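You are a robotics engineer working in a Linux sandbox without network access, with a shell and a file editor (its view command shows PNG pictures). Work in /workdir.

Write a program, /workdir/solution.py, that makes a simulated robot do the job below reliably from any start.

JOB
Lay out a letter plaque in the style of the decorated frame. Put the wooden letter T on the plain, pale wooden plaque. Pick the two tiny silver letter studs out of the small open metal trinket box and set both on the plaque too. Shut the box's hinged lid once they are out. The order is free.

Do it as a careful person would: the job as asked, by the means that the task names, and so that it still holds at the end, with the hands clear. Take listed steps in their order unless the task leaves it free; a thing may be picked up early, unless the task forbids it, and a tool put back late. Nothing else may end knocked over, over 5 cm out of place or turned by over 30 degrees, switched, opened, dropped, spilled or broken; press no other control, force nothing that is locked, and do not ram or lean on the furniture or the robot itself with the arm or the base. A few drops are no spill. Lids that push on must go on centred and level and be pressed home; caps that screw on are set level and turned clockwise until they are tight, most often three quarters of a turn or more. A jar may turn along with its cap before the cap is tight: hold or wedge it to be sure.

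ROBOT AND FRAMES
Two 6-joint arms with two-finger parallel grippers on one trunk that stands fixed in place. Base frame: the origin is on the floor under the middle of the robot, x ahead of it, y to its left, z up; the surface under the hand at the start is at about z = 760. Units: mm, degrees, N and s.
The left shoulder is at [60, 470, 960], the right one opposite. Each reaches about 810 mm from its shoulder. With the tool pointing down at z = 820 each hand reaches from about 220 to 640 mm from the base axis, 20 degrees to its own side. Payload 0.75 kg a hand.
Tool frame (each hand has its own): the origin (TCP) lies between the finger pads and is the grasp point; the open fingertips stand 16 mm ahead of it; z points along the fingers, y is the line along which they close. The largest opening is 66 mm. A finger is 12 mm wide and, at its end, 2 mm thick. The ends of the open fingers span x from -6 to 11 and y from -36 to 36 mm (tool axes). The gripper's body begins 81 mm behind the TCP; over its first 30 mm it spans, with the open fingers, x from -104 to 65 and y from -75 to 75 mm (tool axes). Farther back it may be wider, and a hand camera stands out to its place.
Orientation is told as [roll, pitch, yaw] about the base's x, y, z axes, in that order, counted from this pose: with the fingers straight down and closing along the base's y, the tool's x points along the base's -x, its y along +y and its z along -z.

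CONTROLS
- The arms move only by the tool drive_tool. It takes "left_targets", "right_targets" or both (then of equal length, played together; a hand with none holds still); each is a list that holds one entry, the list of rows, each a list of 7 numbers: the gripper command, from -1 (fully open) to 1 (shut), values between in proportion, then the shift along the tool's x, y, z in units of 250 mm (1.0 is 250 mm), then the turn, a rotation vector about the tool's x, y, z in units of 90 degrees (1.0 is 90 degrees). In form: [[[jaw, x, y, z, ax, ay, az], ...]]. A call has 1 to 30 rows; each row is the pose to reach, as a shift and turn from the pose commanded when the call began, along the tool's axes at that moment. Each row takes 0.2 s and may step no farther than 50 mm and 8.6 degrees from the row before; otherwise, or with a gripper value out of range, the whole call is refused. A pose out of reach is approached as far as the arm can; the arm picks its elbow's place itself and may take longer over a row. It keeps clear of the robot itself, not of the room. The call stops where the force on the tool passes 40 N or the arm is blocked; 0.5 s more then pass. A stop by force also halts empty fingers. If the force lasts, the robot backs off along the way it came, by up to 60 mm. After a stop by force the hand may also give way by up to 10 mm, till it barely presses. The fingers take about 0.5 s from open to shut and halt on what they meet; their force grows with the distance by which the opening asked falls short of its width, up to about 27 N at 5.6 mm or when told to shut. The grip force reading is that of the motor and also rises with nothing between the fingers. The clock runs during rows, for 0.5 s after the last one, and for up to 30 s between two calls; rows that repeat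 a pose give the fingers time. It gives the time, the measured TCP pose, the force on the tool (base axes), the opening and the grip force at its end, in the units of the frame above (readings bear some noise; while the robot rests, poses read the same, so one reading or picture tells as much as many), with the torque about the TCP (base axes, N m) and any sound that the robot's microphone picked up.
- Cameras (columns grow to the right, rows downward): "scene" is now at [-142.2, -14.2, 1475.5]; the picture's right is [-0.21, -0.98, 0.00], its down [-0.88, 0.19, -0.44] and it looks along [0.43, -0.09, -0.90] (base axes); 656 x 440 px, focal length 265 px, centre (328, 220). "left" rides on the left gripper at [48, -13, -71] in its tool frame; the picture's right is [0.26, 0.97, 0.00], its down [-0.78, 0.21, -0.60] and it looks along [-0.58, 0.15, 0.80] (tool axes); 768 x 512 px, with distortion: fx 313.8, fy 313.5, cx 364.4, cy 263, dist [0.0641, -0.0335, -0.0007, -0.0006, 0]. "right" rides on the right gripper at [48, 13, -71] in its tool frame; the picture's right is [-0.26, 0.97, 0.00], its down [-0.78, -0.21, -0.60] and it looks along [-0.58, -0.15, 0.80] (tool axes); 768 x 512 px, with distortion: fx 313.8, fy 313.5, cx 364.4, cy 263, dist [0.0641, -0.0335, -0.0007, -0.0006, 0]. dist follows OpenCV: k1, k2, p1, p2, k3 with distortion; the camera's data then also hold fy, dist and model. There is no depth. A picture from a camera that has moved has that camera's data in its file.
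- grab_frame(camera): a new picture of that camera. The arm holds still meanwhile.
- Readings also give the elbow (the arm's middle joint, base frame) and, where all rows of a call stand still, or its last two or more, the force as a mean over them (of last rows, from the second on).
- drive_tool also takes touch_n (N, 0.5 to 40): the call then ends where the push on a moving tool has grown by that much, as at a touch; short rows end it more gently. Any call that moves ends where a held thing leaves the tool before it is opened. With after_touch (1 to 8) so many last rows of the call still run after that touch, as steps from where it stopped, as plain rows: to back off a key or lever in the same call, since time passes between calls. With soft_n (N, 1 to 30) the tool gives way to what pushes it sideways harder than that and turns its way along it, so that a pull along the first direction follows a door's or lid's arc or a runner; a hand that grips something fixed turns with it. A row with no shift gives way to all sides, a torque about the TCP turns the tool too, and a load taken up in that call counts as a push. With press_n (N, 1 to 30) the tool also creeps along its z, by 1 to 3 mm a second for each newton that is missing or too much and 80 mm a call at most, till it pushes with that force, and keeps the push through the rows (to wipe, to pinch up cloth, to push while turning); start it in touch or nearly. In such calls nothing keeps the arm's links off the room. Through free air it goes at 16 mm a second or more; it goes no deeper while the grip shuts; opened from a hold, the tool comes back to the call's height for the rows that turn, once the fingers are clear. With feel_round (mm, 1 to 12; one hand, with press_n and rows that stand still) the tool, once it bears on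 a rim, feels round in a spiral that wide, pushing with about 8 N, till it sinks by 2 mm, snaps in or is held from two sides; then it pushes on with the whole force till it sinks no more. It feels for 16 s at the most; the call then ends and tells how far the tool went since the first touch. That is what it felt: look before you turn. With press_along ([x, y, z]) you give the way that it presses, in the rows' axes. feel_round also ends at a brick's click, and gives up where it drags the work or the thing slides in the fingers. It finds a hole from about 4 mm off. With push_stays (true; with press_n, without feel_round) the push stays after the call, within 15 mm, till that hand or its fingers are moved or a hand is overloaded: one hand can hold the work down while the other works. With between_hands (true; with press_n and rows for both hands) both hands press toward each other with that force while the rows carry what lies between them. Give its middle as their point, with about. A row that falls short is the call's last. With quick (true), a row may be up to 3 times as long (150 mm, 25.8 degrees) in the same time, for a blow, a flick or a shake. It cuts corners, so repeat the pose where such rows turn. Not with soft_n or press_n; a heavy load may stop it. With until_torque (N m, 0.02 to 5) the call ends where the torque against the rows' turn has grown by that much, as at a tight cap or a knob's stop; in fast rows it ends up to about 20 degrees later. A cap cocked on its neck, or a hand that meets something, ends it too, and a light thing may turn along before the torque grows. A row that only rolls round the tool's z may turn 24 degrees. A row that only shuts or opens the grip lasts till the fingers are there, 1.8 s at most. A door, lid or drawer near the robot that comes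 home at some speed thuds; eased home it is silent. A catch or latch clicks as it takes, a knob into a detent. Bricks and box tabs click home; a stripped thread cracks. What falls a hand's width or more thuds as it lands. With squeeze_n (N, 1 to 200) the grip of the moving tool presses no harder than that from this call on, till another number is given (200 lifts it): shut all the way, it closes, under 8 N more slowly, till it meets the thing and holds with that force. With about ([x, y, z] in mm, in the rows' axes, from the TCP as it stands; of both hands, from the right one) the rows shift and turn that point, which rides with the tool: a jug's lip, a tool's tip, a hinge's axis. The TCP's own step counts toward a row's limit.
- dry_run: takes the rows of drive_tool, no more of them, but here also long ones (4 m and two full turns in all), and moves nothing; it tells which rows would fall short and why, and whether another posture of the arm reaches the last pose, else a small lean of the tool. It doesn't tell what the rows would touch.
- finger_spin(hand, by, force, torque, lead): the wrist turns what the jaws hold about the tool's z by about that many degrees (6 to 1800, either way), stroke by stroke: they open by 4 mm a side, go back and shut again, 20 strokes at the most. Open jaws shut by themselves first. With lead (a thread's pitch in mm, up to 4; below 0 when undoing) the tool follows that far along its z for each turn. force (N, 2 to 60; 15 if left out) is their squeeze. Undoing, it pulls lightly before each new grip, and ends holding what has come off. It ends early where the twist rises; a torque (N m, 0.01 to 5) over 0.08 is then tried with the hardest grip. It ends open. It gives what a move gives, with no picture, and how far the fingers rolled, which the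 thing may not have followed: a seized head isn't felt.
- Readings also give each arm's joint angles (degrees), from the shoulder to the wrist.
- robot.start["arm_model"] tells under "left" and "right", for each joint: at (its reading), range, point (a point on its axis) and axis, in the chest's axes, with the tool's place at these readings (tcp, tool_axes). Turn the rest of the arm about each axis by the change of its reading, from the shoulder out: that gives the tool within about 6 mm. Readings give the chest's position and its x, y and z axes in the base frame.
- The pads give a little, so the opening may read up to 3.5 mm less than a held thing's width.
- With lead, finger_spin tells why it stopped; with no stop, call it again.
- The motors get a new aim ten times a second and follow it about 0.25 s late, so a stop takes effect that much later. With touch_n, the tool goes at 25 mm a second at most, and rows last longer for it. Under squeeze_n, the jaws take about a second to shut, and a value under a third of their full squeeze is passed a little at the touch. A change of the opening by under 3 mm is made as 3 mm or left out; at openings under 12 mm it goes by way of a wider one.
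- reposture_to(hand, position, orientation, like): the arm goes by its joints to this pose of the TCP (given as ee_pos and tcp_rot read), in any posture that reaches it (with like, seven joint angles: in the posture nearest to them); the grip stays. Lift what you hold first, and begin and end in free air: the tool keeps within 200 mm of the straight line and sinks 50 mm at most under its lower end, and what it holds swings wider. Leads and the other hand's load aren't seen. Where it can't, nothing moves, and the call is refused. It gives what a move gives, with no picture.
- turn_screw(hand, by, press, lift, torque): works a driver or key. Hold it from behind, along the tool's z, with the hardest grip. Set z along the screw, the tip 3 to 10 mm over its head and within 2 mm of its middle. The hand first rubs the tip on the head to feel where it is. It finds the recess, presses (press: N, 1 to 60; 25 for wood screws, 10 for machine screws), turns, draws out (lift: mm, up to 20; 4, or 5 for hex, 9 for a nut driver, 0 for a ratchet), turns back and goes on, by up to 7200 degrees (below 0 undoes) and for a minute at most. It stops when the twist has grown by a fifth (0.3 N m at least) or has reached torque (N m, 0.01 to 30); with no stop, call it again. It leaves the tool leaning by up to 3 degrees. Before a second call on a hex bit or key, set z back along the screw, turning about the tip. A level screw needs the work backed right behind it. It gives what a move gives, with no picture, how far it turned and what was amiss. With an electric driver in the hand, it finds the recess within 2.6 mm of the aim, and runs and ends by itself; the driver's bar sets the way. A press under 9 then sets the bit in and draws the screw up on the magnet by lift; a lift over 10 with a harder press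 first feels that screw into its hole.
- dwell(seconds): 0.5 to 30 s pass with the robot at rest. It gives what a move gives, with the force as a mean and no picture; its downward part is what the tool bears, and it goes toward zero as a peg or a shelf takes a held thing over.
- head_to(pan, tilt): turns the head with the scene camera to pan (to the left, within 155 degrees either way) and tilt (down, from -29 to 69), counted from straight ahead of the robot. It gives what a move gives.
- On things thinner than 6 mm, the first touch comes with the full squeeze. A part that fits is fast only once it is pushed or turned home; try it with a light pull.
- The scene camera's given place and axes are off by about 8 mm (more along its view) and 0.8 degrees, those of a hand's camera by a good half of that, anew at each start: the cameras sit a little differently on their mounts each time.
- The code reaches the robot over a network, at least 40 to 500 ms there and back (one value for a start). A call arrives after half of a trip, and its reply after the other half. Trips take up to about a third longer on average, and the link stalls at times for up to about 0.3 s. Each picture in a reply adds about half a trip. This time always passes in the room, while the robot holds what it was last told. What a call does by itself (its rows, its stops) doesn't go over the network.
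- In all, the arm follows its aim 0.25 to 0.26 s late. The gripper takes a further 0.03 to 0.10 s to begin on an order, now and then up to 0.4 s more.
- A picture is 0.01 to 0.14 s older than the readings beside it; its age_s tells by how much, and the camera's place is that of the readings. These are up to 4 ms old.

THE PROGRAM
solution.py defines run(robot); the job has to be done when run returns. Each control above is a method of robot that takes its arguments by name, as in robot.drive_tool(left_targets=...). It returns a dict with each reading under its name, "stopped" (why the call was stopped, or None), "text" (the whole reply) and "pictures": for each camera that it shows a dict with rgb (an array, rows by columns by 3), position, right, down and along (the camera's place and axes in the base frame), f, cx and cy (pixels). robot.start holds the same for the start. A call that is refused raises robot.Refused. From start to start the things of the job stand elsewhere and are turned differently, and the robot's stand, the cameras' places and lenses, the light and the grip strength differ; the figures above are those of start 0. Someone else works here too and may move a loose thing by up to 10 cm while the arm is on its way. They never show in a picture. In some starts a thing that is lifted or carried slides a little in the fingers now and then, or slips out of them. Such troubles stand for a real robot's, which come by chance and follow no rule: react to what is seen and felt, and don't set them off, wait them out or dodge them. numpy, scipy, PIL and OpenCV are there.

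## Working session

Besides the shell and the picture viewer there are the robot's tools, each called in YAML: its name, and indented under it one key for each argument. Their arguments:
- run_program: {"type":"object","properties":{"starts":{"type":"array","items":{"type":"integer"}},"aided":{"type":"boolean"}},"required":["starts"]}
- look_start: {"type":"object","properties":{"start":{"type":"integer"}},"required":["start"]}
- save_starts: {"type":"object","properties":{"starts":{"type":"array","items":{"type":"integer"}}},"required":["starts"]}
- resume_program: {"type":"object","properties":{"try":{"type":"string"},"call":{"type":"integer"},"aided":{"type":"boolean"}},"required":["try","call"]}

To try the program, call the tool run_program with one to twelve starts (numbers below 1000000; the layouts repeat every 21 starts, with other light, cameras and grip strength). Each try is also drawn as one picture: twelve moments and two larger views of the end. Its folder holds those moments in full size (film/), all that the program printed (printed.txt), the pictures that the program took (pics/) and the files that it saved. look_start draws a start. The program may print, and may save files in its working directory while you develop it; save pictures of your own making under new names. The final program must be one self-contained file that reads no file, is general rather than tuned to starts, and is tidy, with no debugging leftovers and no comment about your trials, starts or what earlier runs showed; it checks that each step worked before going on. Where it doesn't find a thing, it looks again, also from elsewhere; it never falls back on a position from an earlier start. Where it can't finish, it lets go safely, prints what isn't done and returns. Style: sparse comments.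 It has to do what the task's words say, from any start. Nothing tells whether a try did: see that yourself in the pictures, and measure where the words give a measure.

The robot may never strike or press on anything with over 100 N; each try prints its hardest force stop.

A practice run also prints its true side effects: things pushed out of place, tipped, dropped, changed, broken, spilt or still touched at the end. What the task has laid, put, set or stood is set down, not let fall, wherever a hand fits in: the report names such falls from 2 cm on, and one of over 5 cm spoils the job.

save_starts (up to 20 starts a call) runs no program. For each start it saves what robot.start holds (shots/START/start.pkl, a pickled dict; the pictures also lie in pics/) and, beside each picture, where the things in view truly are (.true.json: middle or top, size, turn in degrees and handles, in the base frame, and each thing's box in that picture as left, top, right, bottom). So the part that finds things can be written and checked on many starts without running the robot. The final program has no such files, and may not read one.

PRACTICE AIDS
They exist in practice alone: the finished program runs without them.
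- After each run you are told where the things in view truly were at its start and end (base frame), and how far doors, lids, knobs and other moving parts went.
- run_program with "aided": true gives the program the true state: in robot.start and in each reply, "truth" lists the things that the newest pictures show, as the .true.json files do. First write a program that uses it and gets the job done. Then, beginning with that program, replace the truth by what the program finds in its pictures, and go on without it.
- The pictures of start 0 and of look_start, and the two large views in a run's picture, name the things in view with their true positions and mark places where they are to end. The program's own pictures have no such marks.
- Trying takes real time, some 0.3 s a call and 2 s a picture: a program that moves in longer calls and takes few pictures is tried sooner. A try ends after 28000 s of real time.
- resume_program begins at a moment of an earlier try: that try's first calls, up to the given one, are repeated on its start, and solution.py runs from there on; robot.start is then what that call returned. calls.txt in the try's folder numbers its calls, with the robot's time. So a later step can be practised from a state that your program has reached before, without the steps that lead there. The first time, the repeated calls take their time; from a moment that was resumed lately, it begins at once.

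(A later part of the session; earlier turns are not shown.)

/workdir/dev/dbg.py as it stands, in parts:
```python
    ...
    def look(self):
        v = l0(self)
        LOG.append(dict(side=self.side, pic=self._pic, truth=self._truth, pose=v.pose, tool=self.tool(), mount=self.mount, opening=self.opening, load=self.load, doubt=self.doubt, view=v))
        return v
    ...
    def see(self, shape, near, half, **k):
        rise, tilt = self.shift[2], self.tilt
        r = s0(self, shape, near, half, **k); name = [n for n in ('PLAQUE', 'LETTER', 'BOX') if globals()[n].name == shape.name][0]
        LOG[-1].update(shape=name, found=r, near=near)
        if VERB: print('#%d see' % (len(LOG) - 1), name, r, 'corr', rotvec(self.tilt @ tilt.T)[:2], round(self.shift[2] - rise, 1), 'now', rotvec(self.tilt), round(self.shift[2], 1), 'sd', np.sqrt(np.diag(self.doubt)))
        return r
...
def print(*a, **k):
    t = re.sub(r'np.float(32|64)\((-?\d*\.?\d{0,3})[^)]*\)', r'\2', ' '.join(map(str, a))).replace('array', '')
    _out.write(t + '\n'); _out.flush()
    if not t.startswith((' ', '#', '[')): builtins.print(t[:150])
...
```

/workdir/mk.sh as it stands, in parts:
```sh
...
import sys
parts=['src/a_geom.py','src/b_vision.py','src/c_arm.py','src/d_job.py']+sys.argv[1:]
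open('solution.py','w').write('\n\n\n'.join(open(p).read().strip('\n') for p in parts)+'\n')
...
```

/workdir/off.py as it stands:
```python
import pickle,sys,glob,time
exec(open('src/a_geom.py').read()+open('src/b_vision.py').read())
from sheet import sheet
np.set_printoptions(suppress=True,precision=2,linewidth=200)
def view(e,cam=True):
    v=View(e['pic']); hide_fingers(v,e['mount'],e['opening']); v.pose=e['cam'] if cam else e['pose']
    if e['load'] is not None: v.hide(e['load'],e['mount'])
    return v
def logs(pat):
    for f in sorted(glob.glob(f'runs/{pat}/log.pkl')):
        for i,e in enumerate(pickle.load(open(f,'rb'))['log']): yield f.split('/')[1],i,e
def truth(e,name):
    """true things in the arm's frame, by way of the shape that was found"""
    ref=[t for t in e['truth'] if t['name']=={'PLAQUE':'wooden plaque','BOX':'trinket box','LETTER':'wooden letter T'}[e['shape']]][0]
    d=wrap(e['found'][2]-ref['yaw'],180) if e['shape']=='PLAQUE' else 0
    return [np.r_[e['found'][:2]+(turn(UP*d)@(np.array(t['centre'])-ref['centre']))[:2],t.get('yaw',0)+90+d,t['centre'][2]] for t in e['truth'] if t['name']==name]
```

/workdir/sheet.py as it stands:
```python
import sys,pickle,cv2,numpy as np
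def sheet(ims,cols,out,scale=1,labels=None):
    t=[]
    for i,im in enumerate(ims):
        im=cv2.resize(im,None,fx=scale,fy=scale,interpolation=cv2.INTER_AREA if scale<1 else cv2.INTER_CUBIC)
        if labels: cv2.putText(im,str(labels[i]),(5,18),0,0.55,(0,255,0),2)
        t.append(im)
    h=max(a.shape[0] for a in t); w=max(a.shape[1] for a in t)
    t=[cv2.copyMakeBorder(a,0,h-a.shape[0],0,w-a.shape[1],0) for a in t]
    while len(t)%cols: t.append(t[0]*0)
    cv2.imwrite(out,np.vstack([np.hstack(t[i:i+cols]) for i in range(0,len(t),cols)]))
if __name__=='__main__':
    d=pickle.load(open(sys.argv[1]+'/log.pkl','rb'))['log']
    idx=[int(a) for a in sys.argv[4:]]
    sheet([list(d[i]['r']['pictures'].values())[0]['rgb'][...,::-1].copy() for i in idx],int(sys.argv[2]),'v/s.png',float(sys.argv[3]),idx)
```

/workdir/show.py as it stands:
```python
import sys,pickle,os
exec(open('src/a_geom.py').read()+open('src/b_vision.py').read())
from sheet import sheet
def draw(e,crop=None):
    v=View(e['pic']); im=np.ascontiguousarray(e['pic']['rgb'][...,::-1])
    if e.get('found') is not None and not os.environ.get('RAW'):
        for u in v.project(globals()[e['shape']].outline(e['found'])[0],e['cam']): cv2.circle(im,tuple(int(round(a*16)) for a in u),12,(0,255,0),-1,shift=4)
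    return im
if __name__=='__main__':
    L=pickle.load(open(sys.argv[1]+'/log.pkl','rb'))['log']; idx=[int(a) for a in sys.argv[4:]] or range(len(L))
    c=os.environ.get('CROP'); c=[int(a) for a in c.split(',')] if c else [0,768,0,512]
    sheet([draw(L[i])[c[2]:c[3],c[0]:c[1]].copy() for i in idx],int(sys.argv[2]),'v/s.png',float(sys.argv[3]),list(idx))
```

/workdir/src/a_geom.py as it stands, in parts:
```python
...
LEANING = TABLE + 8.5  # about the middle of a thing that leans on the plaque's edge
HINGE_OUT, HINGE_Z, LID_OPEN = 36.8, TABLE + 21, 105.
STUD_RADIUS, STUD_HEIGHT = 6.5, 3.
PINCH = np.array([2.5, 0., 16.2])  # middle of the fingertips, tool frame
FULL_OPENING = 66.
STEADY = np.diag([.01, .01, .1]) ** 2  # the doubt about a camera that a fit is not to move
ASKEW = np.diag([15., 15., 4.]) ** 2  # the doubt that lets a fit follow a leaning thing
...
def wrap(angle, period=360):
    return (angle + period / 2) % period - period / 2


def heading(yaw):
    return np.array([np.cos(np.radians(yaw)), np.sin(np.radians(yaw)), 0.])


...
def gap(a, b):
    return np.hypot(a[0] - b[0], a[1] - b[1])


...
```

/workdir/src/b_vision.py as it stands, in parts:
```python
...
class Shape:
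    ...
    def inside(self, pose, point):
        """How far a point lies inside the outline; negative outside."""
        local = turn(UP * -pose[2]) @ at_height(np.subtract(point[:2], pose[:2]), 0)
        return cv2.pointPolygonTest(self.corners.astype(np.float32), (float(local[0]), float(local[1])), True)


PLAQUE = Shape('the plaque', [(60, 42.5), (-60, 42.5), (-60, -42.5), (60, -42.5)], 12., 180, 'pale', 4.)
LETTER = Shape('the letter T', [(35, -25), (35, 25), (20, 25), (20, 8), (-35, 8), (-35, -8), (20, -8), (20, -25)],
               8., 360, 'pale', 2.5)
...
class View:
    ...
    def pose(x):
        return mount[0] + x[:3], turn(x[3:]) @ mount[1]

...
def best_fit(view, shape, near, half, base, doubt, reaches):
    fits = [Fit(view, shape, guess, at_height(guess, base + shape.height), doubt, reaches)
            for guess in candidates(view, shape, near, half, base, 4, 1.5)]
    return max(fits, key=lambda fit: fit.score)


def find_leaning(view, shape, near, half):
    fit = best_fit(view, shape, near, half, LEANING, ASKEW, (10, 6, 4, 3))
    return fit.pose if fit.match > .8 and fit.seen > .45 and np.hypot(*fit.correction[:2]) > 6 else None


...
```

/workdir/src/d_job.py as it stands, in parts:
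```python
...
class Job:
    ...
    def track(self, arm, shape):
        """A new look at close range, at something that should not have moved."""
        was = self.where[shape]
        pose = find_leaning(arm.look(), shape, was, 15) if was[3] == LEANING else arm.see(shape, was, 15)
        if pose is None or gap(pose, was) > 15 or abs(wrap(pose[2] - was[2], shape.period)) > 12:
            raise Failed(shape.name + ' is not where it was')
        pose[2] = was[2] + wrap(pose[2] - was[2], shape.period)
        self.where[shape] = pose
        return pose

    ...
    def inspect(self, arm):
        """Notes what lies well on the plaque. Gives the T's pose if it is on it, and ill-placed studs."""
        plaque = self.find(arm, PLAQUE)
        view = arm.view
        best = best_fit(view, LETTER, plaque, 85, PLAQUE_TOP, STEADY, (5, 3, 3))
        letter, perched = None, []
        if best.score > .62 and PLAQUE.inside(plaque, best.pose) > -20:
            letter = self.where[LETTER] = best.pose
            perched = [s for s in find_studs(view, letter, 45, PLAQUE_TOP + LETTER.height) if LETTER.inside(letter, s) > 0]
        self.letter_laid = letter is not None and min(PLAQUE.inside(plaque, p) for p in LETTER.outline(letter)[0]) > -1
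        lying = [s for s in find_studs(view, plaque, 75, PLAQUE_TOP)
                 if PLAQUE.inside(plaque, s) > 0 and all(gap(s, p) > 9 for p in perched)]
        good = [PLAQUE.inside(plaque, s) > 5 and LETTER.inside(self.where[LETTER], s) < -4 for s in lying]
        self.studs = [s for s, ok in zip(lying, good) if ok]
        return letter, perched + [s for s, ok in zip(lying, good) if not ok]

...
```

run_program:
  starts: [3,4,6]
  aided: true

```text
start 3: the program ran to its end; ended at 502 s after 238 calls; force stops 0; side effects: none; picture: runs/017_start3/film.png
truly, at the start (base frame, mm): wooden letter T middle [359.0, 224.0, 764.0], turned 130.0 degrees; wooden plaque middle [339.0, 87.0, 766.0], turned 53.0 degrees; letter stud middle [436.0, -36.0, 771.0], turned -90.0 degrees; letter stud middle [428.0, -61.0, 771.0], turned -90.0 degrees; trinket box lid middle [459.0, -5.0, 816.0], turned to 105.0 degrees (shut 0.0, open 105.0); trinket box middle [440.0, -50.0, 770.0], turned -90.0 degrees; hole press lever middle [566.0, -310.0, 895.0], turned to -0.0 degrees (shut 0.0, open 30.0); chipboard scrap middle [540.0, -101.0, 761.0], turned -65.0 degrees; chipboard scrap middle [532.0, -230.0, 761.0], turned -20.0 degrees; self-adhesive rose middle [620.0, -180.0, 766.0], turned -16.0 degrees; hole press pin middle [615.0, -310.0, 830.0], slid to -0.0 (shut 0.0, open 22.0); waxed backing card middle [630.0, -158.0, 760.0], turned -98.0 degrees; self-adhesive rose middle [640.0, -135.0, 766.0], turned -53.0 degrees; chipboard scrap middle [601.0, 339.0, 761.0], turned -105.0 degrees; hole press middle [602.0, -310.0, 810.0], turned -90.0 degrees; ink pad middle [590.0, 430.0, 768.0], turned -90.0 degrees
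truly, at the end (base frame, mm): wooden letter T middle [379.0, 159.0, 771.0], turned 107.0 degrees; wooden plaque middle [339.0, 87.0, 766.0], turned 53.0 degrees; letter stud middle [436.0, -36.0, 771.0], turned -90.0 degrees; letter stud middle [428.0, -61.0, 771.0], turned -90.0 degrees; trinket box lid middle [459.0, -5.0, 816.0], turned to 105.0 degrees (shut 0.0, open 105.0); hole press lever middle [566.0, -310.0, 895.0], turned to -0.0 degrees (shut 0.0, open 30.0); embosser crank middle [543.0, -590.0, 872.0], turned to 0.0 degrees (shut 0.0, open 720.0); ink pad middle [590.0, 430.0, 768.0], turned -90.0 degrees; rubber stamp middle [550.0, 540.0, 774.0], turned -90.0 degrees; hole press pin middle [615.0, -310.0, 830.0], slid to -0.0 (shut 0.0, open 22.0); right desk drawer middle [431.0, -450.0, 653.0], slid to 0.0 (shut 0.0, open 320.0); chipboard scrap middle [601.0, 339.0, 761.0], turned -105.0 degrees; chipboard scrap middle [532.0, -230.0, 761.0], turned -20.0 degrees; embosser bed middle [625.0, -528.0, 798.0], slid to 0.0 (shut 0.0, open 120.0); rubber stamp middle [605.0, 540.0, 774.0], turned -85.0 degrees; hole press middle [602.0, -310.0, 810.0], turned -90.0 degrees
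truly, parts that move: trinket box lid turns from 0 (shut) to 105 (open) degrees: 105 at the start, 105 to 105 on the way, 105 at the end; hole press lever turns from 0 (shut) to 30 (open) degrees: -0 at the start, -0 to -0 on the way, -0 at the end; hole press pin slides from 0 (shut) to 22 (open) mm: -0 at the start, -0 to -0 on the way, -0 at the end; embosser crank turns from 0 (shut) to 720 (open) degrees: 0 at the start, 0 to 0 on the way, 0 at the end; right desk drawer slides from 0 (shut) to 320 (open) mm: 0 at the start, 0 to 0 on the way, 0 at the end; embosser bed slides from 0 (shut) to 120 (open) mm: 0 at the start, 0 to 0 on the way, 0 at the end; embosser roller turns from 0 (shut) to 360 (open) degrees: -0 at the start, -0 to -0 on the way, -0 at the end; middle desk drawer slides from 0 (shut) to 320 (open) mm: 0 at the start, 0 to 0 on the way, 0 at the end
PLAN [366.  233.  220.8 760. ] (0, 36)
INJECTED left 18 [384.2 162.6 791.8]
Setback: it slipped out of the fingers
PLAN [387.3 168.1 196.5 768.5] (-22, 36)
Setback: the letter T is not where it was
PLAN [387.2 168.6 196.6 768.5] (-22, 36)
Setback: the letter T is not where it was
PLAN [387.7 167.9 196.5 768.5] (-22, 36)
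Setback: the letter T is not where it was
PLAN [387.5 168.  196.5 768.5] (-22, 36)
Setback: the letter T is not where it was
PLAN [387.7 168.7 196.5 768.5] (-22, 36)
Setback: the letter T is not where it was
PLAN [387.6 168.3 196.5 768.5] (-22, 36)
Setback: the letter T is not where it was
PLAN [387.5 168.4 196.5 768.5] (-22, 36)
Setback: the letter T is not where it was
PLAN [387.5 168.4 196.5 768.5] (-22, 36)
Setback: the letter T is not where it was
PLAN [387.  168.6 196.5 768.5] (-22, 36)
Setback: the letter T is not where it was
PLAN [387.2 168.6 196.5 768.5] (-22, 36)
Setback: the letter T is not where it was
PLAN [387.5 168.5 196.6 768.5] (-22, 36)
Setback: the letter T is not where it was
PLAN [387.4 168.3 196.5 768.5] (-22, 36)
Setback: the letter T is not where it was
PLAN [388.3 170.  196.4 768.5] (-22, 36)
Setback: the letter T is not where it was
PLAN [387.8 169.1 196.6 768.5] (-22, 36)
Setback: the letter T is not where it was
PLAN [387.  168.7 196.5 768.5] (-22, 36)
Setback: the letter T is not where it was
Not done

start 4: the program ran to its end; ended at 408 s after 238 calls; force stops 0; side effects: none; picture: runs/017_start4/film.png
truly, at the start (base frame, mm): wooden letter T middle [441.0, 177.0, 764.0], turned -155.0 degrees; wooden plaque middle [368.0, 41.0, 766.0], turned 6.0 degrees; letter stud middle [386.0, -86.0, 771.0], turned -90.0 degrees; letter stud middle [378.0, -111.0, 771.0], turned -90.0 degrees; trinket box lid middle [409.0, -55.0, 816.0], turned to 105.0 degrees (shut 0.0, open 105.0); trinket box middle [390.0, -100.0, 770.0], turned -90.0 degrees; chipboard scrap middle [490.0, -151.0, 761.0], turned -65.0 degrees; hole press lever middle [516.0, -360.0, 895.0], turned to -0.0 degrees (shut 0.0, open 30.0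); chipboard scrap middle [482.0, -280.0, 761.0], turned -20.0 degrees; self-adhesive rose middle [570.0, -230.0, 766.0], turned -16.0 degrees; waxed backing card middle [580.0, -208.0, 760.0], turned -98.0 degrees; self-adhesive rose middle [590.0, -185.0, 766.0], turned -53.0 degrees; hole press pin middle [565.0, -360.0, 830.0], slid to -0.0 (shut 0.0, open 22.0); hole press middle [552.0, -360.0, 810.0], turned -90.0 degrees; chipboard scrap middle [551.0, 289.0, 761.0], turned -105.0 degrees; sequin pot lid middle [643.0, 2.0, 778.0], turned -90.0 degrees
truly, at the end (base frame, mm): wooden letter T middle [372.0, 28.0, 776.0], turned -176.0 degrees; wooden plaque middle [372.0, 32.0, 766.0], turned 4.0 degrees; letter stud middle [386.0, -86.0, 771.0], turned -90.0 degrees; letter stud middle [378.0, -111.0, 771.0], turned -90.0 degrees; trinket box lid middle [409.0, -55.0, 816.0], turned to 105.0 degrees (shut 0.0, open 105.0); hole press lever middle [516.0, -360.0, 895.0], turned to -0.0 degrees (shut 0.0, open 30.0); rubber stamp middle [500.0, 490.0, 774.0], turned -90.0 degrees; embosser crank middle [493.0, -640.0, 872.0], turned to 0.0 degrees (shut 0.0, open 720.0); hole press pin middle [565.0, -360.0, 830.0], slid to -0.0 (shut 0.0, open 22.0); ink pad middle [540.0, 380.0, 768.0], turned -90.0 degrees; chipboard scrap middle [482.0, -280.0, 761.0], turned -20.0 degrees; rubber stamp middle [555.0, 490.0, 774.0], turned -85.0 degrees; hole press middle [552.0, -360.0, 810.0], turned -90.0 degrees; chipboard scrap middle [551.0, 289.0, 761.0], turned -105.0 degrees; right desk drawer middle [381.0, -500.0, 653.0], slid to 0.0 (shut 0.0, open 320.0); embosser bed middle [575.0, -578.0, 798.0], slid to 0.0 (shut 0.0, open 120.0)
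truly, parts that move: trinket box lid turns from 0 (shut) to 105 (open) degrees: 105 at the start, 105 to 105 on the way, 105 at the end; hole press lever turns from 0 (shut) to 30 (open) degrees: -0 at the start, -0 to -0 on the way, -0 at the end; hole press pin slides from 0 (shut) to 22 (open) mm: -0 at the start, -0 to -0 on the way, -0 at the end; embosser crank turns from 0 (shut) to 720 (open) degrees: 0 at the start, 0 to 0 on the way, 0 at the end; embosser bed slides from 0 (shut) to 120 (open) mm: 0 at the start, 0 to 0 on the way, 0 at the end; embosser roller turns from 0 (shut) to 360 (open) degrees: -0 at the start, -0 to -0 on the way, -0 at the end; left desk drawer slides from 0 (shut) to 320 (open) mm: 0 at the start, 0 to 0 on the way, 0 at the end; right desk drawer slides from 0 (shut) to 320 (open) mm: 0 at the start, 0 to 0 on the way, 0 at the end
PLAN [438.6 182.4 294.4 760. ] (0, 36)
INJECTED left 6 [380.7  97.3 795.6]
Setback: it slipped out of the fingers
PLAN [376.2 112.2 353.6 768.5] (-22, 36)
INJECTED left 25 [441.7 108.3 794.5]
Setback: it slipped out of the fingers
PLAN [462.2 112.    3.4 760. ] (0, 36)
INJECTED left 16 [427.9 106.9 798.6]
Setback: it slipped out of the fingers
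PLAN [421.5 108.8  12.3 772. ] (0, 36)
INJECTED left 3 [423.2  96.1 795.6]
Setback: it slipped out of the fingers
PLAN [421.8 103.4   0.6 760. ] (0, 25)
Setback: a finger landed on the letter T
PLAN [416.7 104.5   0.9 772. ] (0, 36)
Setback: a finger landed on the letter T
PLAN [414.8 106.2  -0.  772. ] (0, 36)
Setback: a finger landed on the letter T
PLAN [419.5 107.1   0.1 760. ] (0, 25)
Done.

start 6: the program ran to its end; ended at 350 s after 195 calls; force stops 0; side effects: none; picture: runs/017_start6/film.png
truly, at the start (base frame, mm): wooden letter T middle [382.0, 195.0, 764.0], turned -145.0 degrees; wooden plaque middle [288.0, 37.0, 766.0], turned -16.0 degrees; letter stud middle [386.0, -86.0, 771.0], turned -90.0 degrees; letter stud middle [378.0, -111.0, 771.0], turned -90.0 degrees; trinket box lid middle [409.0, -55.0, 816.0], turned to 105.0 degrees (shut 0.0, open 105.0); hole press lever middle [516.0, -360.0, 895.0], turned to -0.0 degrees (shut 0.0, open 30.0); trinket box middle [390.0, -100.0, 770.0], turned -90.0 degrees; chipboard scrap middle [490.0, -151.0, 761.0], turned -65.0 degrees; chipboard scrap middle [482.0, -280.0, 761.0], turned -20.0 degrees; self-adhesive rose middle [570.0, -230.0, 766.0], turned -16.0 degrees; waxed backing card middle [580.0, -208.0, 760.0], turned -98.0 degrees; self-adhesive rose middle [590.0, -185.0, 766.0], turned -53.0 degrees; hole press middle [552.0, -360.0, 810.0], turned -90.0 degrees; chipboard scrap middle [551.0, 289.0, 761.0], turned -105.0 degrees; pink craft mat middle [608.0, 50.0, 761.0], turned -103.0 degrees; chipboard scrap middle [681.0, -264.0, 761.0], turned -130.0 degrees
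truly, at the end (base frame, mm): wooden letter T middle [290.0, 38.0, 776.0], turned -16.0 degrees; wooden plaque middle [293.0, 39.0, 766.0], turned -16.0 degrees; letter stud middle [386.0, -86.0, 771.0], turned -90.0 degrees; letter stud middle [378.0, -111.0, 771.0], turned -90.0 degrees; trinket box lid middle [409.0, -55.0, 816.0], turned to 105.0 degrees (shut 0.0, open 105.0); hole press lever middle [516.0, -360.0, 895.0], turned to -0.0 degrees (shut 0.0, open 30.0); embosser crank middle [493.0, -640.0, 872.0], turned to 0.0 degrees (shut 0.0, open 720.0); rubber stamp middle [500.0, 490.0, 774.0], turned -90.0 degrees; hole press pin middle [565.0, -360.0, 830.0], slid to -0.0 (shut 0.0, open 22.0); ink pad middle [540.0, 380.0, 768.0], turned -90.0 degrees; chipboard scrap middle [482.0, -280.0, 761.0], turned -20.0 degrees; rubber stamp middle [555.0, 490.0, 774.0], turned -85.0 degrees; hole press middle [552.0, -360.0, 810.0], turned -90.0 degrees; chipboard scrap middle [551.0, 289.0, 761.0], turned -105.0 degrees; embosser bed middle [575.0, -578.0, 798.0], slid to 0.0 (shut 0.0, open 120.0); right desk drawer middle [381.0, -500.0, 653.0], slid to 0.0 (shut 0.0, open 320.0)
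truly, parts that move: trinket box lid turns from 0 (shut) to 105 (open) degrees: 105 at the start, 105 to 105 on the way, 105 at the end; hole press lever turns from 0 (shut) to 30 (open) degrees: -0 at the start, -0 to -0 on the way, -0 at the end; embosser crank turns from 0 (shut) to 720 (open) degrees: 0 at the start, 0 to 0 on the way, 0 at the end; embosser bed slides from 0 (shut) to 120 (open) mm: 0 at the start, 0 to 0 on the way, 0 at the end; roller yoke slides from 0 (shut) to 3 (open) mm: -0 at the start, -0 to -0 on the way, -0 at the end; embosser roller turns from 0 (shut) to 360 (open) degrees: -0 at the start, -0 to -0 on the way, -0 at the end; hole press pin slides from 0 (shut) to 22 (open) mm: -0 at the start, -0 to -0 on the way, -0 at the end; left desk drawer slides from 0 (shut) to 320 (open) mm: 0 at the start, 0 to 0 on the way, 0 at the end
PLAN [378.4 194.  305.7 760. ] (0, 36)
INJECTED left 16 [338.3  84.5 794.4]
Setback: it slipped out of the fingers
PLAN [335.1  88.8 339.5 768.5] (0, 25)
INJECTED left 27 [341.6  92.2 798.9]
Setback: it slipped out of the fingers
PLAN [342.6  94.8 257.5 768.5] (0, 36)
INJECTED left 10 [301.6  85.8 799.2]
Setback: it slipped out of the fingers
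PLAN [307.8  88.3  39.6 768.5] (0, 25)
Setback: the letter T is not where it was
PLAN [306.9  89.1  39.4 768.5] (0, 25)
INJECTED left 0 [302.1  76.2 796.2]
Setback: it slipped out of the fingers
PLAN [299.2  82.5  56.9 768.5] (0, 25)
Done.
```

```bash
cd /workdir && for s in 3 4 6; do echo == $s; grep -h "fit\|INJ\|PLAN\|Setback: [ta]\|touch\|grip 0\|see LETTER" runs/017_start$s/dbg.txt | cut -c1-128 | sed -n '7,'$([ $s = 3 ] && echo 20 || echo 70)'p'; done
```

```text
== 3
 grip 0 -> 14.8 32.7 [366.2 232.3 758.6]
INJECTED left 18 [384.2 162.6 791.8]
#9 fit 772.0 [385.4 166.5 196.8 772. ] [0. 0. 0.] 0.51 0.82 [([379.0, 159.0, 771.0], 197.0, 13)]
#10 fit 768.5 [387.3 168.1 196.5 768.5] [ 9.9 -6.2  0.2] 0.99 1.0 [([379.0, 159.0, 771.0], 197.0, 13)]
PLAN [387.3 168.1 196.5 768.5] (-22, 36)
#11 fit 768.5 [385.2 167.1 196.  768.5] [10.6 -2.8 -1.3] 0.77 0.62 [([379.0, 159.0, 771.0], 197.0, 13)]
Setback: the letter T is not where it was
#12 fit 772.0 [385.1 167.1 197.4 772. ] [0. 0. 0.] 0.7 0.93 [([379.0, 159.0, 771.0], 197.0, 13)]
#13 fit 768.5 [387.2 168.6 196.6 768.5] [11.1 -6.2 -0.8] 0.95 1.0 [([379.0, 159.0, 771.0], 197.0, 13)]
PLAN [387.2 168.6 196.6 768.5] (-22, 36)
#14 fit 768.5 [387.7 167.6 196.4 768.5] [ 9.6 -6.3  0.2] 0.89 0.69 [([379.0, 159.0, 771.0], 197.0, 13)]
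#15 fit 768.5 [386.9 167.  198.2 768.5] [  7.4 -10.   -0.4] 0.55 0.68 [([379.0, 159.0, 771.0], 197.0, 13)]
Setback: the letter T is not where it was
#16 fit 772.0 [385.8 166.9 197.1 772. ] [0. 0. 0.] 0.58 1.0 [([379.0, 159.0, 771.0], 197.0, 13)]
== 4
 grip 0 -> 14.8 33.3 [440.7 180.  760.8]
INJECTED left 6 [380.7  97.3 795.6]
#9 fit 772.0 [374.5 110.6   0.3 772. ] [ 0. -0.  0.] 0.53 1.0 [([377.0, 107.0, 769.0], -7.0, 17)]
#10 fit 768.5 [376.2 112.2 353.6 768.5] [16.6  2.   1.3] 1.0 1.0 [([377.0, 107.0, 769.0], -7.0, 17)]
PLAN [376.2 112.2 353.6 768.5] (-22, 36)
#11 fit 768.5 [376.2 111.5 353.1 768.5] [17.1  1.   1.2] 0.99 0.86 [([377.0, 107.0, 769.0], -7.0, 17)]
#12 fit 768.5 [376.5 111.6 352.8 768.5] [17.1  1.2  1.3] 0.94 0.89 [([377.0, 107.0, 769.0], -7.0, 17)]
 touch -7.1 then [ 0.3  1.2 -7.3]
 grip 0 -> 16.0 32.7 [355.9 116.4 761.3]
INJECTED left 25 [441.7 108.3 794.5]
#13 fit 772.0 [343.2  60.8 185.9 772. ] [ 0. -0.  0.] 0.27 1.0 [([465.0, 107.0, 764.0], 3.0, 0)]
#14 fit 768.5 [462.4 112.3   2.9 768.5] [ 0.  -2.5  4.8] 0.99 1.0 [([465.0, 107.0, 764.0], 3.0, 0)]
#15 see LETTER [462.2 112.    3.4 760. ] corr [0.1 0.3] -0.4 now [-3.2  2.4  1.5] 0.4 sd [0.9 0.9 1.3]
PLAN [462.2 112.    3.4 760. ] (0, 36)
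#16 see LETTER [462.5 111.    2.9 760. ] corr [0.2 0.2] -1.1 now [-3.   2.6  1.5] -0.6 sd [1.  1.  0.9]
#17 see LETTER [462.9 110.6   2.5 760. ] corr [0.3 0.1] -0.4 now [-2.7  2.6  1.5] -1.1 sd [0.7 0.8 0.7]
 touch -1.3 then [-0.4 -0.8 -1.3]
 grip 0 -> 14.8 32.9 [461.9 110.9 758.8]
INJECTED left 16 [427.9 106.9 798.6]
#18 fit 772.0 [421.5 108.8  12.3 772. ] [-0. -0.  0.] 0.78 1.0 [([429.0, 106.0, 764.0], 12.0, 0)]
#19 fit 768.5 [426.9 110.8  11.4 768.5] [ 0.1 -2.6  4.9] 1.0 1.0 [([429.0, 106.0, 764.0], 12.0, 0)]
PLAN [421.5 108.8  12.3 772. ] (0, 36)
#20 see LETTER [424.7 109.7  10.4 772. ] corr [ 1.1 -0.1] 4.1 now [-2.2  2.1  1.5] 4.9 sd [1.  1.1 1.4]
#21 see LETTER [426.7 109.9  10.7 772. ] corr [ 0.  -0.6] 4.2 now [-2.2  1.5  1.5] 9.1 sd [0.8 0.9 0.9]
 touch -3.1 then [ 0.1 -0.2 -3.1]
 grip 0 -> 14.8 33.1 [428.1 111.7 768.9]
INJECTED left 3 [423.2  96.1 795.6]
#22 fit 772.0 [344.5  12.3 186.7 772. ] [-0.  0. -0.] 0.35 1.0 [([423.0, 100.0, 764.0], 0.0, 0)]
#23 fit 768.5 [420.9 106.4   0.4 768.5] [-0.5 -2.5  4.6] 1.0 1.0 [([423.0, 100.0, 764.0], 0.0, 0)]
#24 see LETTER [421.8 103.4   0.6 760. ] corr [-1.3 -0.2] -0.7 now [-3.7  2.7  1.5] 2.1 sd [0.8 0.7 1.2]
PLAN [421.8 103.4   0.6 760. ] (0, 25)
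#25 see LETTER [422.7 103.7   0.2 760. ] corr [-0.1 -0.1] -1.5 now [-3.9  2.6  1.4] 0.6 sd [1.  0.9 0.9]
#26 see LETTER [422.  103.5  -0.3 760. ] corr [ 0.1 -0.2] -1.4 now [-3.8  2.4  1.4] -0.8 sd [0.9 0.8 0.7]
 touch 11.2 then [ 1.6 -2.5 11.2]
Setback: a finger landed on the letter T
#27 fit 772.0 [416.7 104.5   0.9 772. ] [-0. -0.  0.] 0.76 1.0 [([423.0, 100.0, 764.0], 0.0, 0)]
#28 fit 768.5 [421.3 105.5   0.  768.5] [-0.1 -2.5  4.8] 1.0 1.0 [([423.0, 100.0, 764.0], 0.0, 0)]
PLAN [416.7 104.5   0.9 772. ] (0, 36)
#29 see LETTER [418.1 104.1  -0.5 772. ] corr [ 0.7 -0. ] 3.6 now [-2.7  2.2  1.5] 4.3 sd [1.  1.1 1.6]
#30 see LETTER [420.6 104.3  -0.5 772. ] corr [ 0.2 -0.2] 4.3 now [-2.5  2.   1.5] 8.6 sd [0.8 0.9 1. ]
 touch 7.5 then [ 3.3 -4.9  7.5]
Setback: a finger landed on the letter T
#31 fit 772.0 [414.8 106.2  -0.  772. ] [ 0. -0.  0.] 0.82 0.93 [([423.0, 100.0, 764.0], 0.0, 0)]
#32 fit 768.5 [419.5 107.6   0.2 768.5] [-1.5 -2.5  4.4] 1.0 1.0 [([423.0, 100.0, 764.0], 0.0, 0)]
PLAN [414.8 106.2  -0.  772. ] (0, 36)
#33 see LETTER [417.2 105.4  -0.6 772. ] corr [0.5 0.1] 3.0 now [-1.5  3.3  1.5] 6.6 sd [1.  1.1 1.5]
#34 see LETTER [420.8 104.4  -0.7 772. ] corr [-0.2 -0.7] 3.7 now [-1.7  2.6  1.5] 10.3 sd [0.8 0.9 0.8]
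 touch 9.3 then [ 2.7 -2.8  9.3]
Setback: a finger landed on the letter T
#35 fit 772.0 [392.3  11.1   4.9 772. ] [ 0. -0.  0.] 0.46 1.0 [([423.0, 100.0, 764.0], 0.0, 0)]
#36 fit 768.5 [417.8 109.    0.3 768.5] [-1.8 -3.1  4.6] 1.0 1.0 [([423.0, 100.0, 764.0], 0.0, 0)]
#37 see LETTER [419.5 107.1   0.1 760. ] corr [-0.7 -0.2] -0.7 now [-1.9  3.9  1.5] 4.1 sd [0.9 0.8 1.2]
PLAN [419.5 107.1   0.1 760. ] (0, 25)
#38 see LETTER [421.4 105.6  -0.4 760. ] corr [-0.2 -0.2] -1.7 now [-2.1  3.7  1.5] 2.4 sd [1.  0.9 1. ]
#39 see LETTER [421.1 104.3  -0.9 760. ] corr [-0.1 -0.4] -2.2 now [-2.1  3.3  1.5] 0.2 sd [0.9 0.8 0.8]
 touch 0.2 then [-1.3  1.8  0.4]
 grip 0 -> 14.8 33.5 [419.9 105.8 761.6]
 touch 2.5 then [ 1.4 -2.1  2.5]
#41 fit 772.0 [372.   33.1 274.4 772. ] [ 0.  0. -0.] 0.92 1.0 [([372.0, 28.0, 776.0], -86.0, 0)]
== 6
 grip 0 -> 15.0 21.2 [380.3 192.2 758.5]
INJECTED left 16 [338.3  84.5 794.4]
#9 fit 772.0 [331.5  88.8 345.2 772. ] [ 0.  0. -0.] 0.53 0.76 [([338.0, 88.0, 769.0], -22.0, 17)]
#10 fit 768.5 [335.1  88.8 339.5 768.5] [16.2 -1.6  1.3] 1.0 1.0 [([338.0, 88.0, 769.0], -22.0, 17)]
PLAN [335.1  88.8 339.5 768.5] (0, 25)
#11 fit 768.5 [335.8  89.1 339.7 768.5] [15.8 -1.6  1.3] 0.99 0.76 [([338.0, 88.0, 769.0], -22.0, 17)]
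#12 fit 768.5 [336.   88.9 339.6 768.5] [16.7 -1.3  1.2] 0.99 0.75 [([338.0, 88.0, 769.0], -22.0, 17)]
 touch -7.9 then [ 1.3 -0.7 -7.7]
 grip 0 -> 15.8 21.2 [337.3  88.3 761.1]
INJECTED left 27 [341.6  92.2 798.9]
#13 fit 772.0 [340.3  94.6 260.9 772. ] [ 0. -0.  0.] 0.73 1.0 [([345.0, 94.0, 771.0], 256.0, 11)]
#14 fit 768.5 [342.6  94.8 257.5 768.5] [8.  1.1 0. ] 0.93 1.0 [([345.0, 94.0, 771.0], 256.0, 11)]
PLAN [342.6  94.8 257.5 768.5] (0, 36)
#15 fit 768.5 [342.8  93.5 257.3 768.5] [ 8.2 -0.5 -1.5] 0.98 0.88 [([345.0, 94.0, 771.0], 256.0, 11)]
#16 fit 768.5 [342.6  94.3 257.3 768.5] [ 8.7 -1.   0.1] 0.88 0.88 [([345.0, 94.0, 771.0], 256.0, 11)]
 touch -8.2 then [-1.6  0.4 -7.9]
 grip 0 -> 15.0 21.1 [340.8  94.2 761.1]
INJECTED left 10 [301.6  85.8 799.2]
#17 fit 772.0 [303.4  86.   43.3 772. ] [ 0. -0.  0.] 0.56 1.0 [([310.0, 88.0, 773.0], 39.0, 16)]
#18 fit 768.5 [307.8  88.3  39.6 768.5] [  9.7 -11.2  -1.2] 0.99 1.0 [([310.0, 88.0, 773.0], 39.0, 16)]
PLAN [307.8  88.3  39.6 768.5] (0, 25)
#19 fit 768.5 [307.   88.5  39.5 768.5] [  6.4 -11.   -2.1] 0.99 0.92 [([310.0, 88.0, 773.0], 39.0, 16)]
#20 fit 768.5 [307.3  88.7  39.5 768.5] [ 5.3 -8.3 -0.8] 0.73 1.0 [([310.0, 88.0, 773.0], 39.0, 16)]
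Setback: the letter T is not where it was
#21 fit 772.0 [301.4  85.6  42.2 772. ] [ 0. -0. -0.] 0.53 0.98 [([310.0, 88.0, 773.0], 39.0, 16)]
#22 fit 768.5 [306.9  89.1  39.4 768.5] [  9.9 -11.9  -2. ] 1.0 1.0 [([310.0, 88.0, 773.0], 39.0, 16)]
PLAN [306.9  89.1  39.4 768.5] (0, 25)
#23 fit 768.5 [306.4  88.7  39.5 768.5] [  5.8 -11.4  -2.1] 0.99 0.91 [([310.0, 88.0, 773.0], 39.0, 16)]
#24 fit 768.5 [307.1  88.8  39.6 768.5] [  7.8 -11.1  -2.2] 0.89 1.0 [([310.0, 88.0, 773.0], 39.0, 16)]
 touch 3.9 then [ 1.7 -2.6  3.9]
 grip 0 -> 15.0 20.9 [309.4  84.9 772.5]
INJECTED left 0 [302.1  76.2 796.2]
#25 fit 772.0 [297.4  81.4  60.3 772. ] [ 0.  0. -0.] 0.6 0.96 [([301.0, 83.0, 775.0], 56.0, 19)]
#26 fit 768.5 [299.2  82.5  56.9 768.5] [13.9 -8.8 -3. ] 1.0 1.0 [([301.0, 83.0, 775.0], 56.0, 19)]
PLAN [299.2  82.5  56.9 768.5] (0, 25)
#27 fit 768.5 [298.7  83.   56.6 768.5] [13.4 -9.6 -3.9] 1.0 0.92 [([301.0, 83.0, 775.0], 56.0, 19)]
#28 fit 768.5 [299.   83.2  56.5 768.5] [13.6 -8.4 -3.1] 0.81 1.0 [([301.0, 83.0, 775.0], 56.0, 19)]
 touch 3.4 then [ 1.7 -1.7  3.4]
 grip 0 -> 15.1 21.0 [302.2  79.9 772.2]
 touch 0.6 then [0.5 1.2 0.6]
#30 fit 772.0 [287.4  38.   75.  772. ] [ 0.  0. -0.] 0.96 1.0 [([290.0, 38.0, 776.0], 74.0, 0)]
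```

```bash
cd /workdir && cat > a26.py <<'P'
exec(open('off.py').read())
for run,idx in (('017_start3',[10,11,14,15,18,21,22]),('017_start6',[18,19,20,24,28,16]),('017_start4',[11,12,14,19,23])):
    L=pickle.load(open(f'runs/{run}/log.pkl','rb'))['log']
    for i in idx:
        e=L[i]; v=view(e); T=[t for t in e['truth'] if t['name']=='wooden letter T'][0]
        res=[]
        for reaches in ((10,6,4,3),(16,10,6,4,3),(24,16,10,6,4,3),(10,10,6,6,4,3)):
            f=best_fit(v,LETTER,np.array(T['centre'][:2])+[3,5],20,LEANING,ASKEW,reaches)
            res.append(f'{f.pose[:3].round()} {f.correction.round()} m{f.match:.2f}')
        print(run[-1],i,T['tilt'],round(f.seen,2),*res,sep='|')
P
python a26.py; RAW=1 python show.py runs/017_start3 2 0.8 11 15
```

```text
3|10|13|1.0|[387. 168. 196.] [10. -6.  0.] m0.99|[387. 168. 196.] [10. -6.  0.] m0.99|[387. 168. 196.] [10. -6.  0.] m0.99|[387. 168. 196.] [10. -6.  0.] m0.99
3|11|13|0.66|[387. 168. 197.] [ 9. -7.  1.] m0.89|[387. 168. 197.] [ 9. -7.  1.] m0.89|[387. 168. 197.] [ 9. -7.  1.] m0.89|[387. 168. 197.] [ 9. -7.  1.] m0.89
3|14|13|0.69|[388. 168. 196.] [10. -6.  0.] m0.89|[388. 168. 196.] [10. -6.  0.] m0.89|[388. 168. 196.] [10. -6.  0.] m0.89|[388. 168. 196.] [10. -6.  0.] m0.89
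3|15|13|0.76|[398. 152.  22.] [  7. -14.   2.] m0.41|[387. 167. 198.] [  7. -10.  -1.] m0.57|[387. 167. 197.] [ 2. -9.  1.] m0.56|[398. 152.  22.] [  7. -14.   1.] m0.45
3|18|13|0.62|[384. 166. 196.] [13. -1. -3.] m0.75|[387. 168. 196.] [ 9. -6.  1.] m0.92|[387. 168. 196.] [ 9. -6.  1.] m0.92|[386. 168. 196.] [ 9. -5.  0.] m0.77
3|21|13|1.0|[388. 168. 196.] [10. -6. -0.] m1.00|[388. 168. 196.] [10. -6. -0.] m1.00|[388. 168. 196.] [10. -6. -0.] m1.00|[388. 168. 196.] [10. -6. -0.] m1.00
3|22|13|0.68|[387. 168. 196.] [ 9. -6.  1.] m0.92|[387. 168. 196.] [ 9. -6.  1.] m0.92|[387. 168. 196.] [ 9. -6.  1.] m0.92|[387. 168. 196.] [ 9. -6.  1.] m0.92
6|18|16|1.0|[308.  88.  40.] [ 10. -11.  -1.] m0.99|[308.  88.  40.] [ 10. -11.  -1.] m0.99|[308.  88.  40.] [ 10. -11.  -1.] m0.99|[308.  88.  40.] [ 10. -11.  -1.] m0.99
6|19|16|0.92|[307.  89.  39.] [  6. -11.  -2.] m0.99|[307.  89.  39.] [  6. -11.  -2.] m0.99|[307.  89.  39.] [  6. -11.  -2.] m0.99|[307.  89.  39.] [  6. -11.  -2.] m0.99
6|20|16|1.0|[307.  89.  39.] [ 5. -8. -1.] m0.73|[307.  89.  39.] [  8. -11.  -3.] m0.80|[307.  89.  39.] [ 4. -7.  0.] m0.71|[307.  89.  39.] [  8. -11.  -3.] m0.80
6|24|16|1.0|[307.  89.  40.] [  8. -11.  -2.] m0.88|[307.  89.  40.] [  8. -11.  -2.] m0.88|[307.  89.  40.] [  8. -11.  -2.] m0.88|[307.  89.  40.] [  8. -11.  -2.] m0.88
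6|28|19|1.0|[299.  83.  57.] [14. -8. -3.] m0.81|[299.  83.  57.] [14. -8. -3.] m0.81|[299.  83.  57.] [14. -8. -3.] m0.81|[299.  83.  57.] [14. -8. -3.] m0.81
6|16|11|0.88|[343.  94. 257.] [ 9. -1.  0.] m0.88|[343.  94. 257.] [ 9. -1.  0.] m0.88|[343.  94. 257.] [ 9. -1.  0.] m0.88|[343.  94. 257.] [ 9. -1.  0.] m0.88
4|11|17|0.86|[376. 112. 353.] [17.  1.  1.] m0.99|[376. 112. 353.] [17.  1.  1.] m0.99|[376. 112. 353.] [17.  1.  1.] m0.99|[376. 112. 353.] [17.  1.  1.] m0.99
4|12|17|0.89|[377. 112. 353.] [17.  1.  1.] m0.94|[377. 112. 353.] [17.  1.  1.] m0.94|[377. 112. 353.] [17.  1.  1.] m0.94|[377. 112. 353.] [17.  1.  1.] m0.94
4|14|0|1.0|[462. 112.   3.] [ 0. -2.  5.] m0.99|[462. 112.   3.] [ 0. -2.  5.] m0.99|[462. 112.   3.] [ 0. -2.  5.] m0.99|[462. 112.   3.] [ 0. -2.  5.] m0.99
4|19|0|1.0|[427. 111.  11.] [ 0. -3.  5.] m1.00|[427. 111.  11.] [ 0. -3.  5.] m1.00|[427. 111.  11.] [ 0. -3.  5.] m1.00|[427. 111.  11.] [ 0. -3.  5.] m1.00
4|23|0|1.0|[421. 106.   0.] [-1. -2.  5.] m1.00|[421. 106.   0.] [-1. -2.  5.] m1.00|[421. 106.   0.] [-1. -2.  5.] m1.00|[421. 106.   0.] [-1. -2.  5.] m1.00
```

View /workdir/v/s.png

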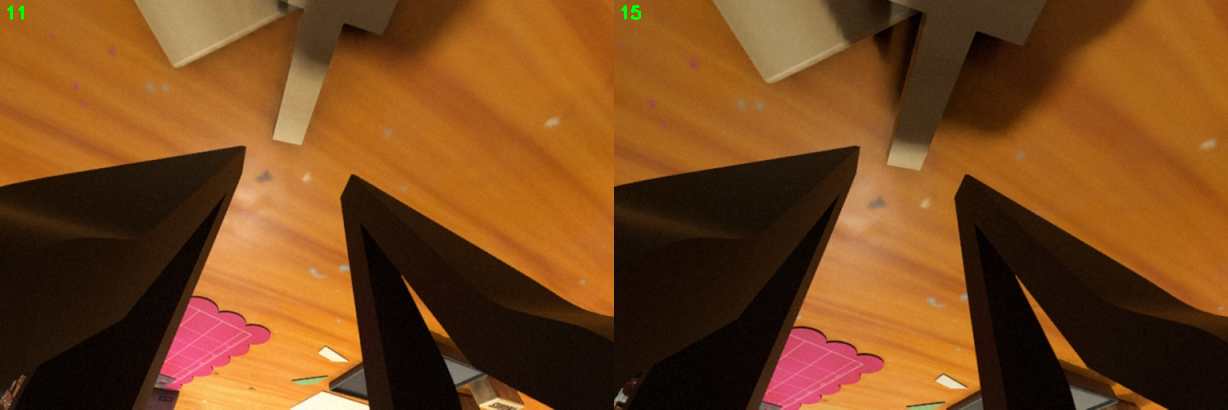

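```bash
cd /workdir && cat > a26.py <<'P'
exec(open('off.py').read())
from multiprocessing import Pool
cv2.setNumThreads(1)
CH={'light':lambda v:v.light,'pale':lambda v:v.pale,'p+.15l':lambda v:v.pale+.15*v.light,'p+.3l':lambda v:v.pale+.3*v.light,'p+.5l':lambda v:v.pale+.5*v.light}
items=[]
for run in ('016_start3','016_start4','016_start6','017_start3','017_start4','017_start6'):
    L=pickle.load(open(f'runs/{run}/log.pkl','rb'))['log']; cnt={}
    for i,e in enumerate(L):
        T=[t for t in e['truth'] or [] if t['name']=='wooden letter T']
        if T and T[0]['tilt']>5 and e['load'] is None and e['side']=='left':
            close=e['tool'][0][2]<835; key=(tuple(T[0]['centre']),close); cnt[key]=cnt.get(key,0)+1
            if cnt[key]<=(4 if close else 2): items.append((run,i,e,T[0],close))
def job(it):
    run,i,e,T,close=it; v=view(e); out=[]
    for c,fn in CH.items():
        LETTER.image=lambda view,base:fn(view)
        f=best_fit(v,LETTER,np.array(T['centre'][:2])+[3,5],20 if close else 60,LEANING,ASKEW,(16,10,6,4,3))
        ok=abs(wrap(f.pose[2]-T['yaw']-90))<5 and gap(f.pose,T['centre'])<16
        out.append((f.match if ok else -f.match,f.seen,np.hypot(*f.correction[:2])-T['tilt']))
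    return close,np.array(out)
with Pool(6) as p: R=p.map(job,items)
for close in (False,True):
    A=np.array([r for c,r in R if c==close]); A=A[A[:,0,1]>.45]; print('close',close,len(A))
    for k,c in enumerate(CH): print(c,np.sort(A[:,k,0])[:9],'tilt err',np.percentile(A[:,k,2],[3,50,97]))
P
nproc; python a26.py
```

```text
2
close False 56
light [-1.   -1.    0.88  0.93  0.93  0.93  0.93  0.94  0.95] tilt err [-3.48 -1.15  0.39]
pale [-0.99 -0.88 -0.64  0.76  0.78  0.79  0.85  0.86  0.88] tilt err [-4.09 -1.04  1.09]
p+.15l [-1.   -1.    0.85  0.86  0.88  0.88  0.89  0.9   0.9 ] tilt err [-3.51 -1.01  0.42]
p+.3l [-1.   -1.    0.88  0.88  0.89  0.91  0.91  0.93  0.93] tilt err [-3.44 -1.03  0.4 ]
p+.5l [-1.   -1.    0.89  0.9   0.91  0.91  0.92  0.93  0.93] tilt err [-3.39 -1.06  0.43]
close True 24
light [0.54 0.56 0.57 0.57 0.8  0.81 0.81 0.82 0.82] tilt err [-6.24 -2.85 -0.14]
pale [0.68 0.76 0.78 0.78 0.8  0.83 0.85 0.85 0.86] tilt err [-6.52 -2.89  1.37]
p+.15l [-0.58 -0.56  0.77  0.78  0.8   0.8   0.81  0.85  0.86] tilt err [-6.22 -3.54  1.47]
p+.3l [0.52 0.58 0.76 0.78 0.8  0.84 0.85 0.86 0.88] tilt err [-6.24 -3.4   0.37]
p+.5l [0.52 0.57 0.72 0.73 0.79 0.79 0.84 0.85 0.85] tilt err [-6.32 -2.92  1.71]
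```

```bash
cd /workdir && python - <<'P'
def sub(path, old, new):
    s=open(path).read(); assert s.count(old)==1,(path,old,s.count(old)); open(path,'w').write(s.replace(old,new))
sub('src/b_vision.py', '''def find_leaning(view, shape, near, half):
    fit = best_fit(view, shape, near, half, LEANING, ASKEW, (10, 6, 4, 3))
    return fit.pose if fit.match > .8 and fit.seen > .45 and np.hypot(*fit.correction[:2]) > 6 else None
''', '''def find_leaning(view, shape, near, half, expected=False):
    fit = best_fit(view, shape, near, half, LEANING, ASKEW, (16, 10, 6, 4, 3))
    sure = fit.match > .45 if expected else fit.match > .8 and np.hypot(*fit.correction[:2]) > 6
    return fit.pose if sure and fit.seen > .45 else None
''')
sub('src/d_job.py', '''        pose = find_leaning(arm.look(), shape, was, 15) if was[3] == LEANING else arm.see(shape, was, 15)
''', '''        pose = find_leaning(arm.look(), shape, was, 15, expected=True) if was[3] == LEANING else arm.see(shape, was, 15)
''')
sub('src/d_job.py', '''        if best.score > .62 and PLAQUE.inside(plaque, best.pose) > -20:
''', '''        if best.score > .62 and PLAQUE.inside(plaque, best.pose[:3] + LETTER_BALANCE * heading(best.pose[2])) > -3:
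''')
sub('src/a_geom.py', '''STUD_RADIUS, STUD_HEIGHT = 6.5, 3.
''', '''STUD_RADIUS, STUD_HEIGHT = 6.5, 3.
LETTER_BALANCE = 8.6  # from the T's middle to its centre of mass
''')
P
./mk.sh dev/dbg.py dev/inject3.py
```

```text
(no output)
```

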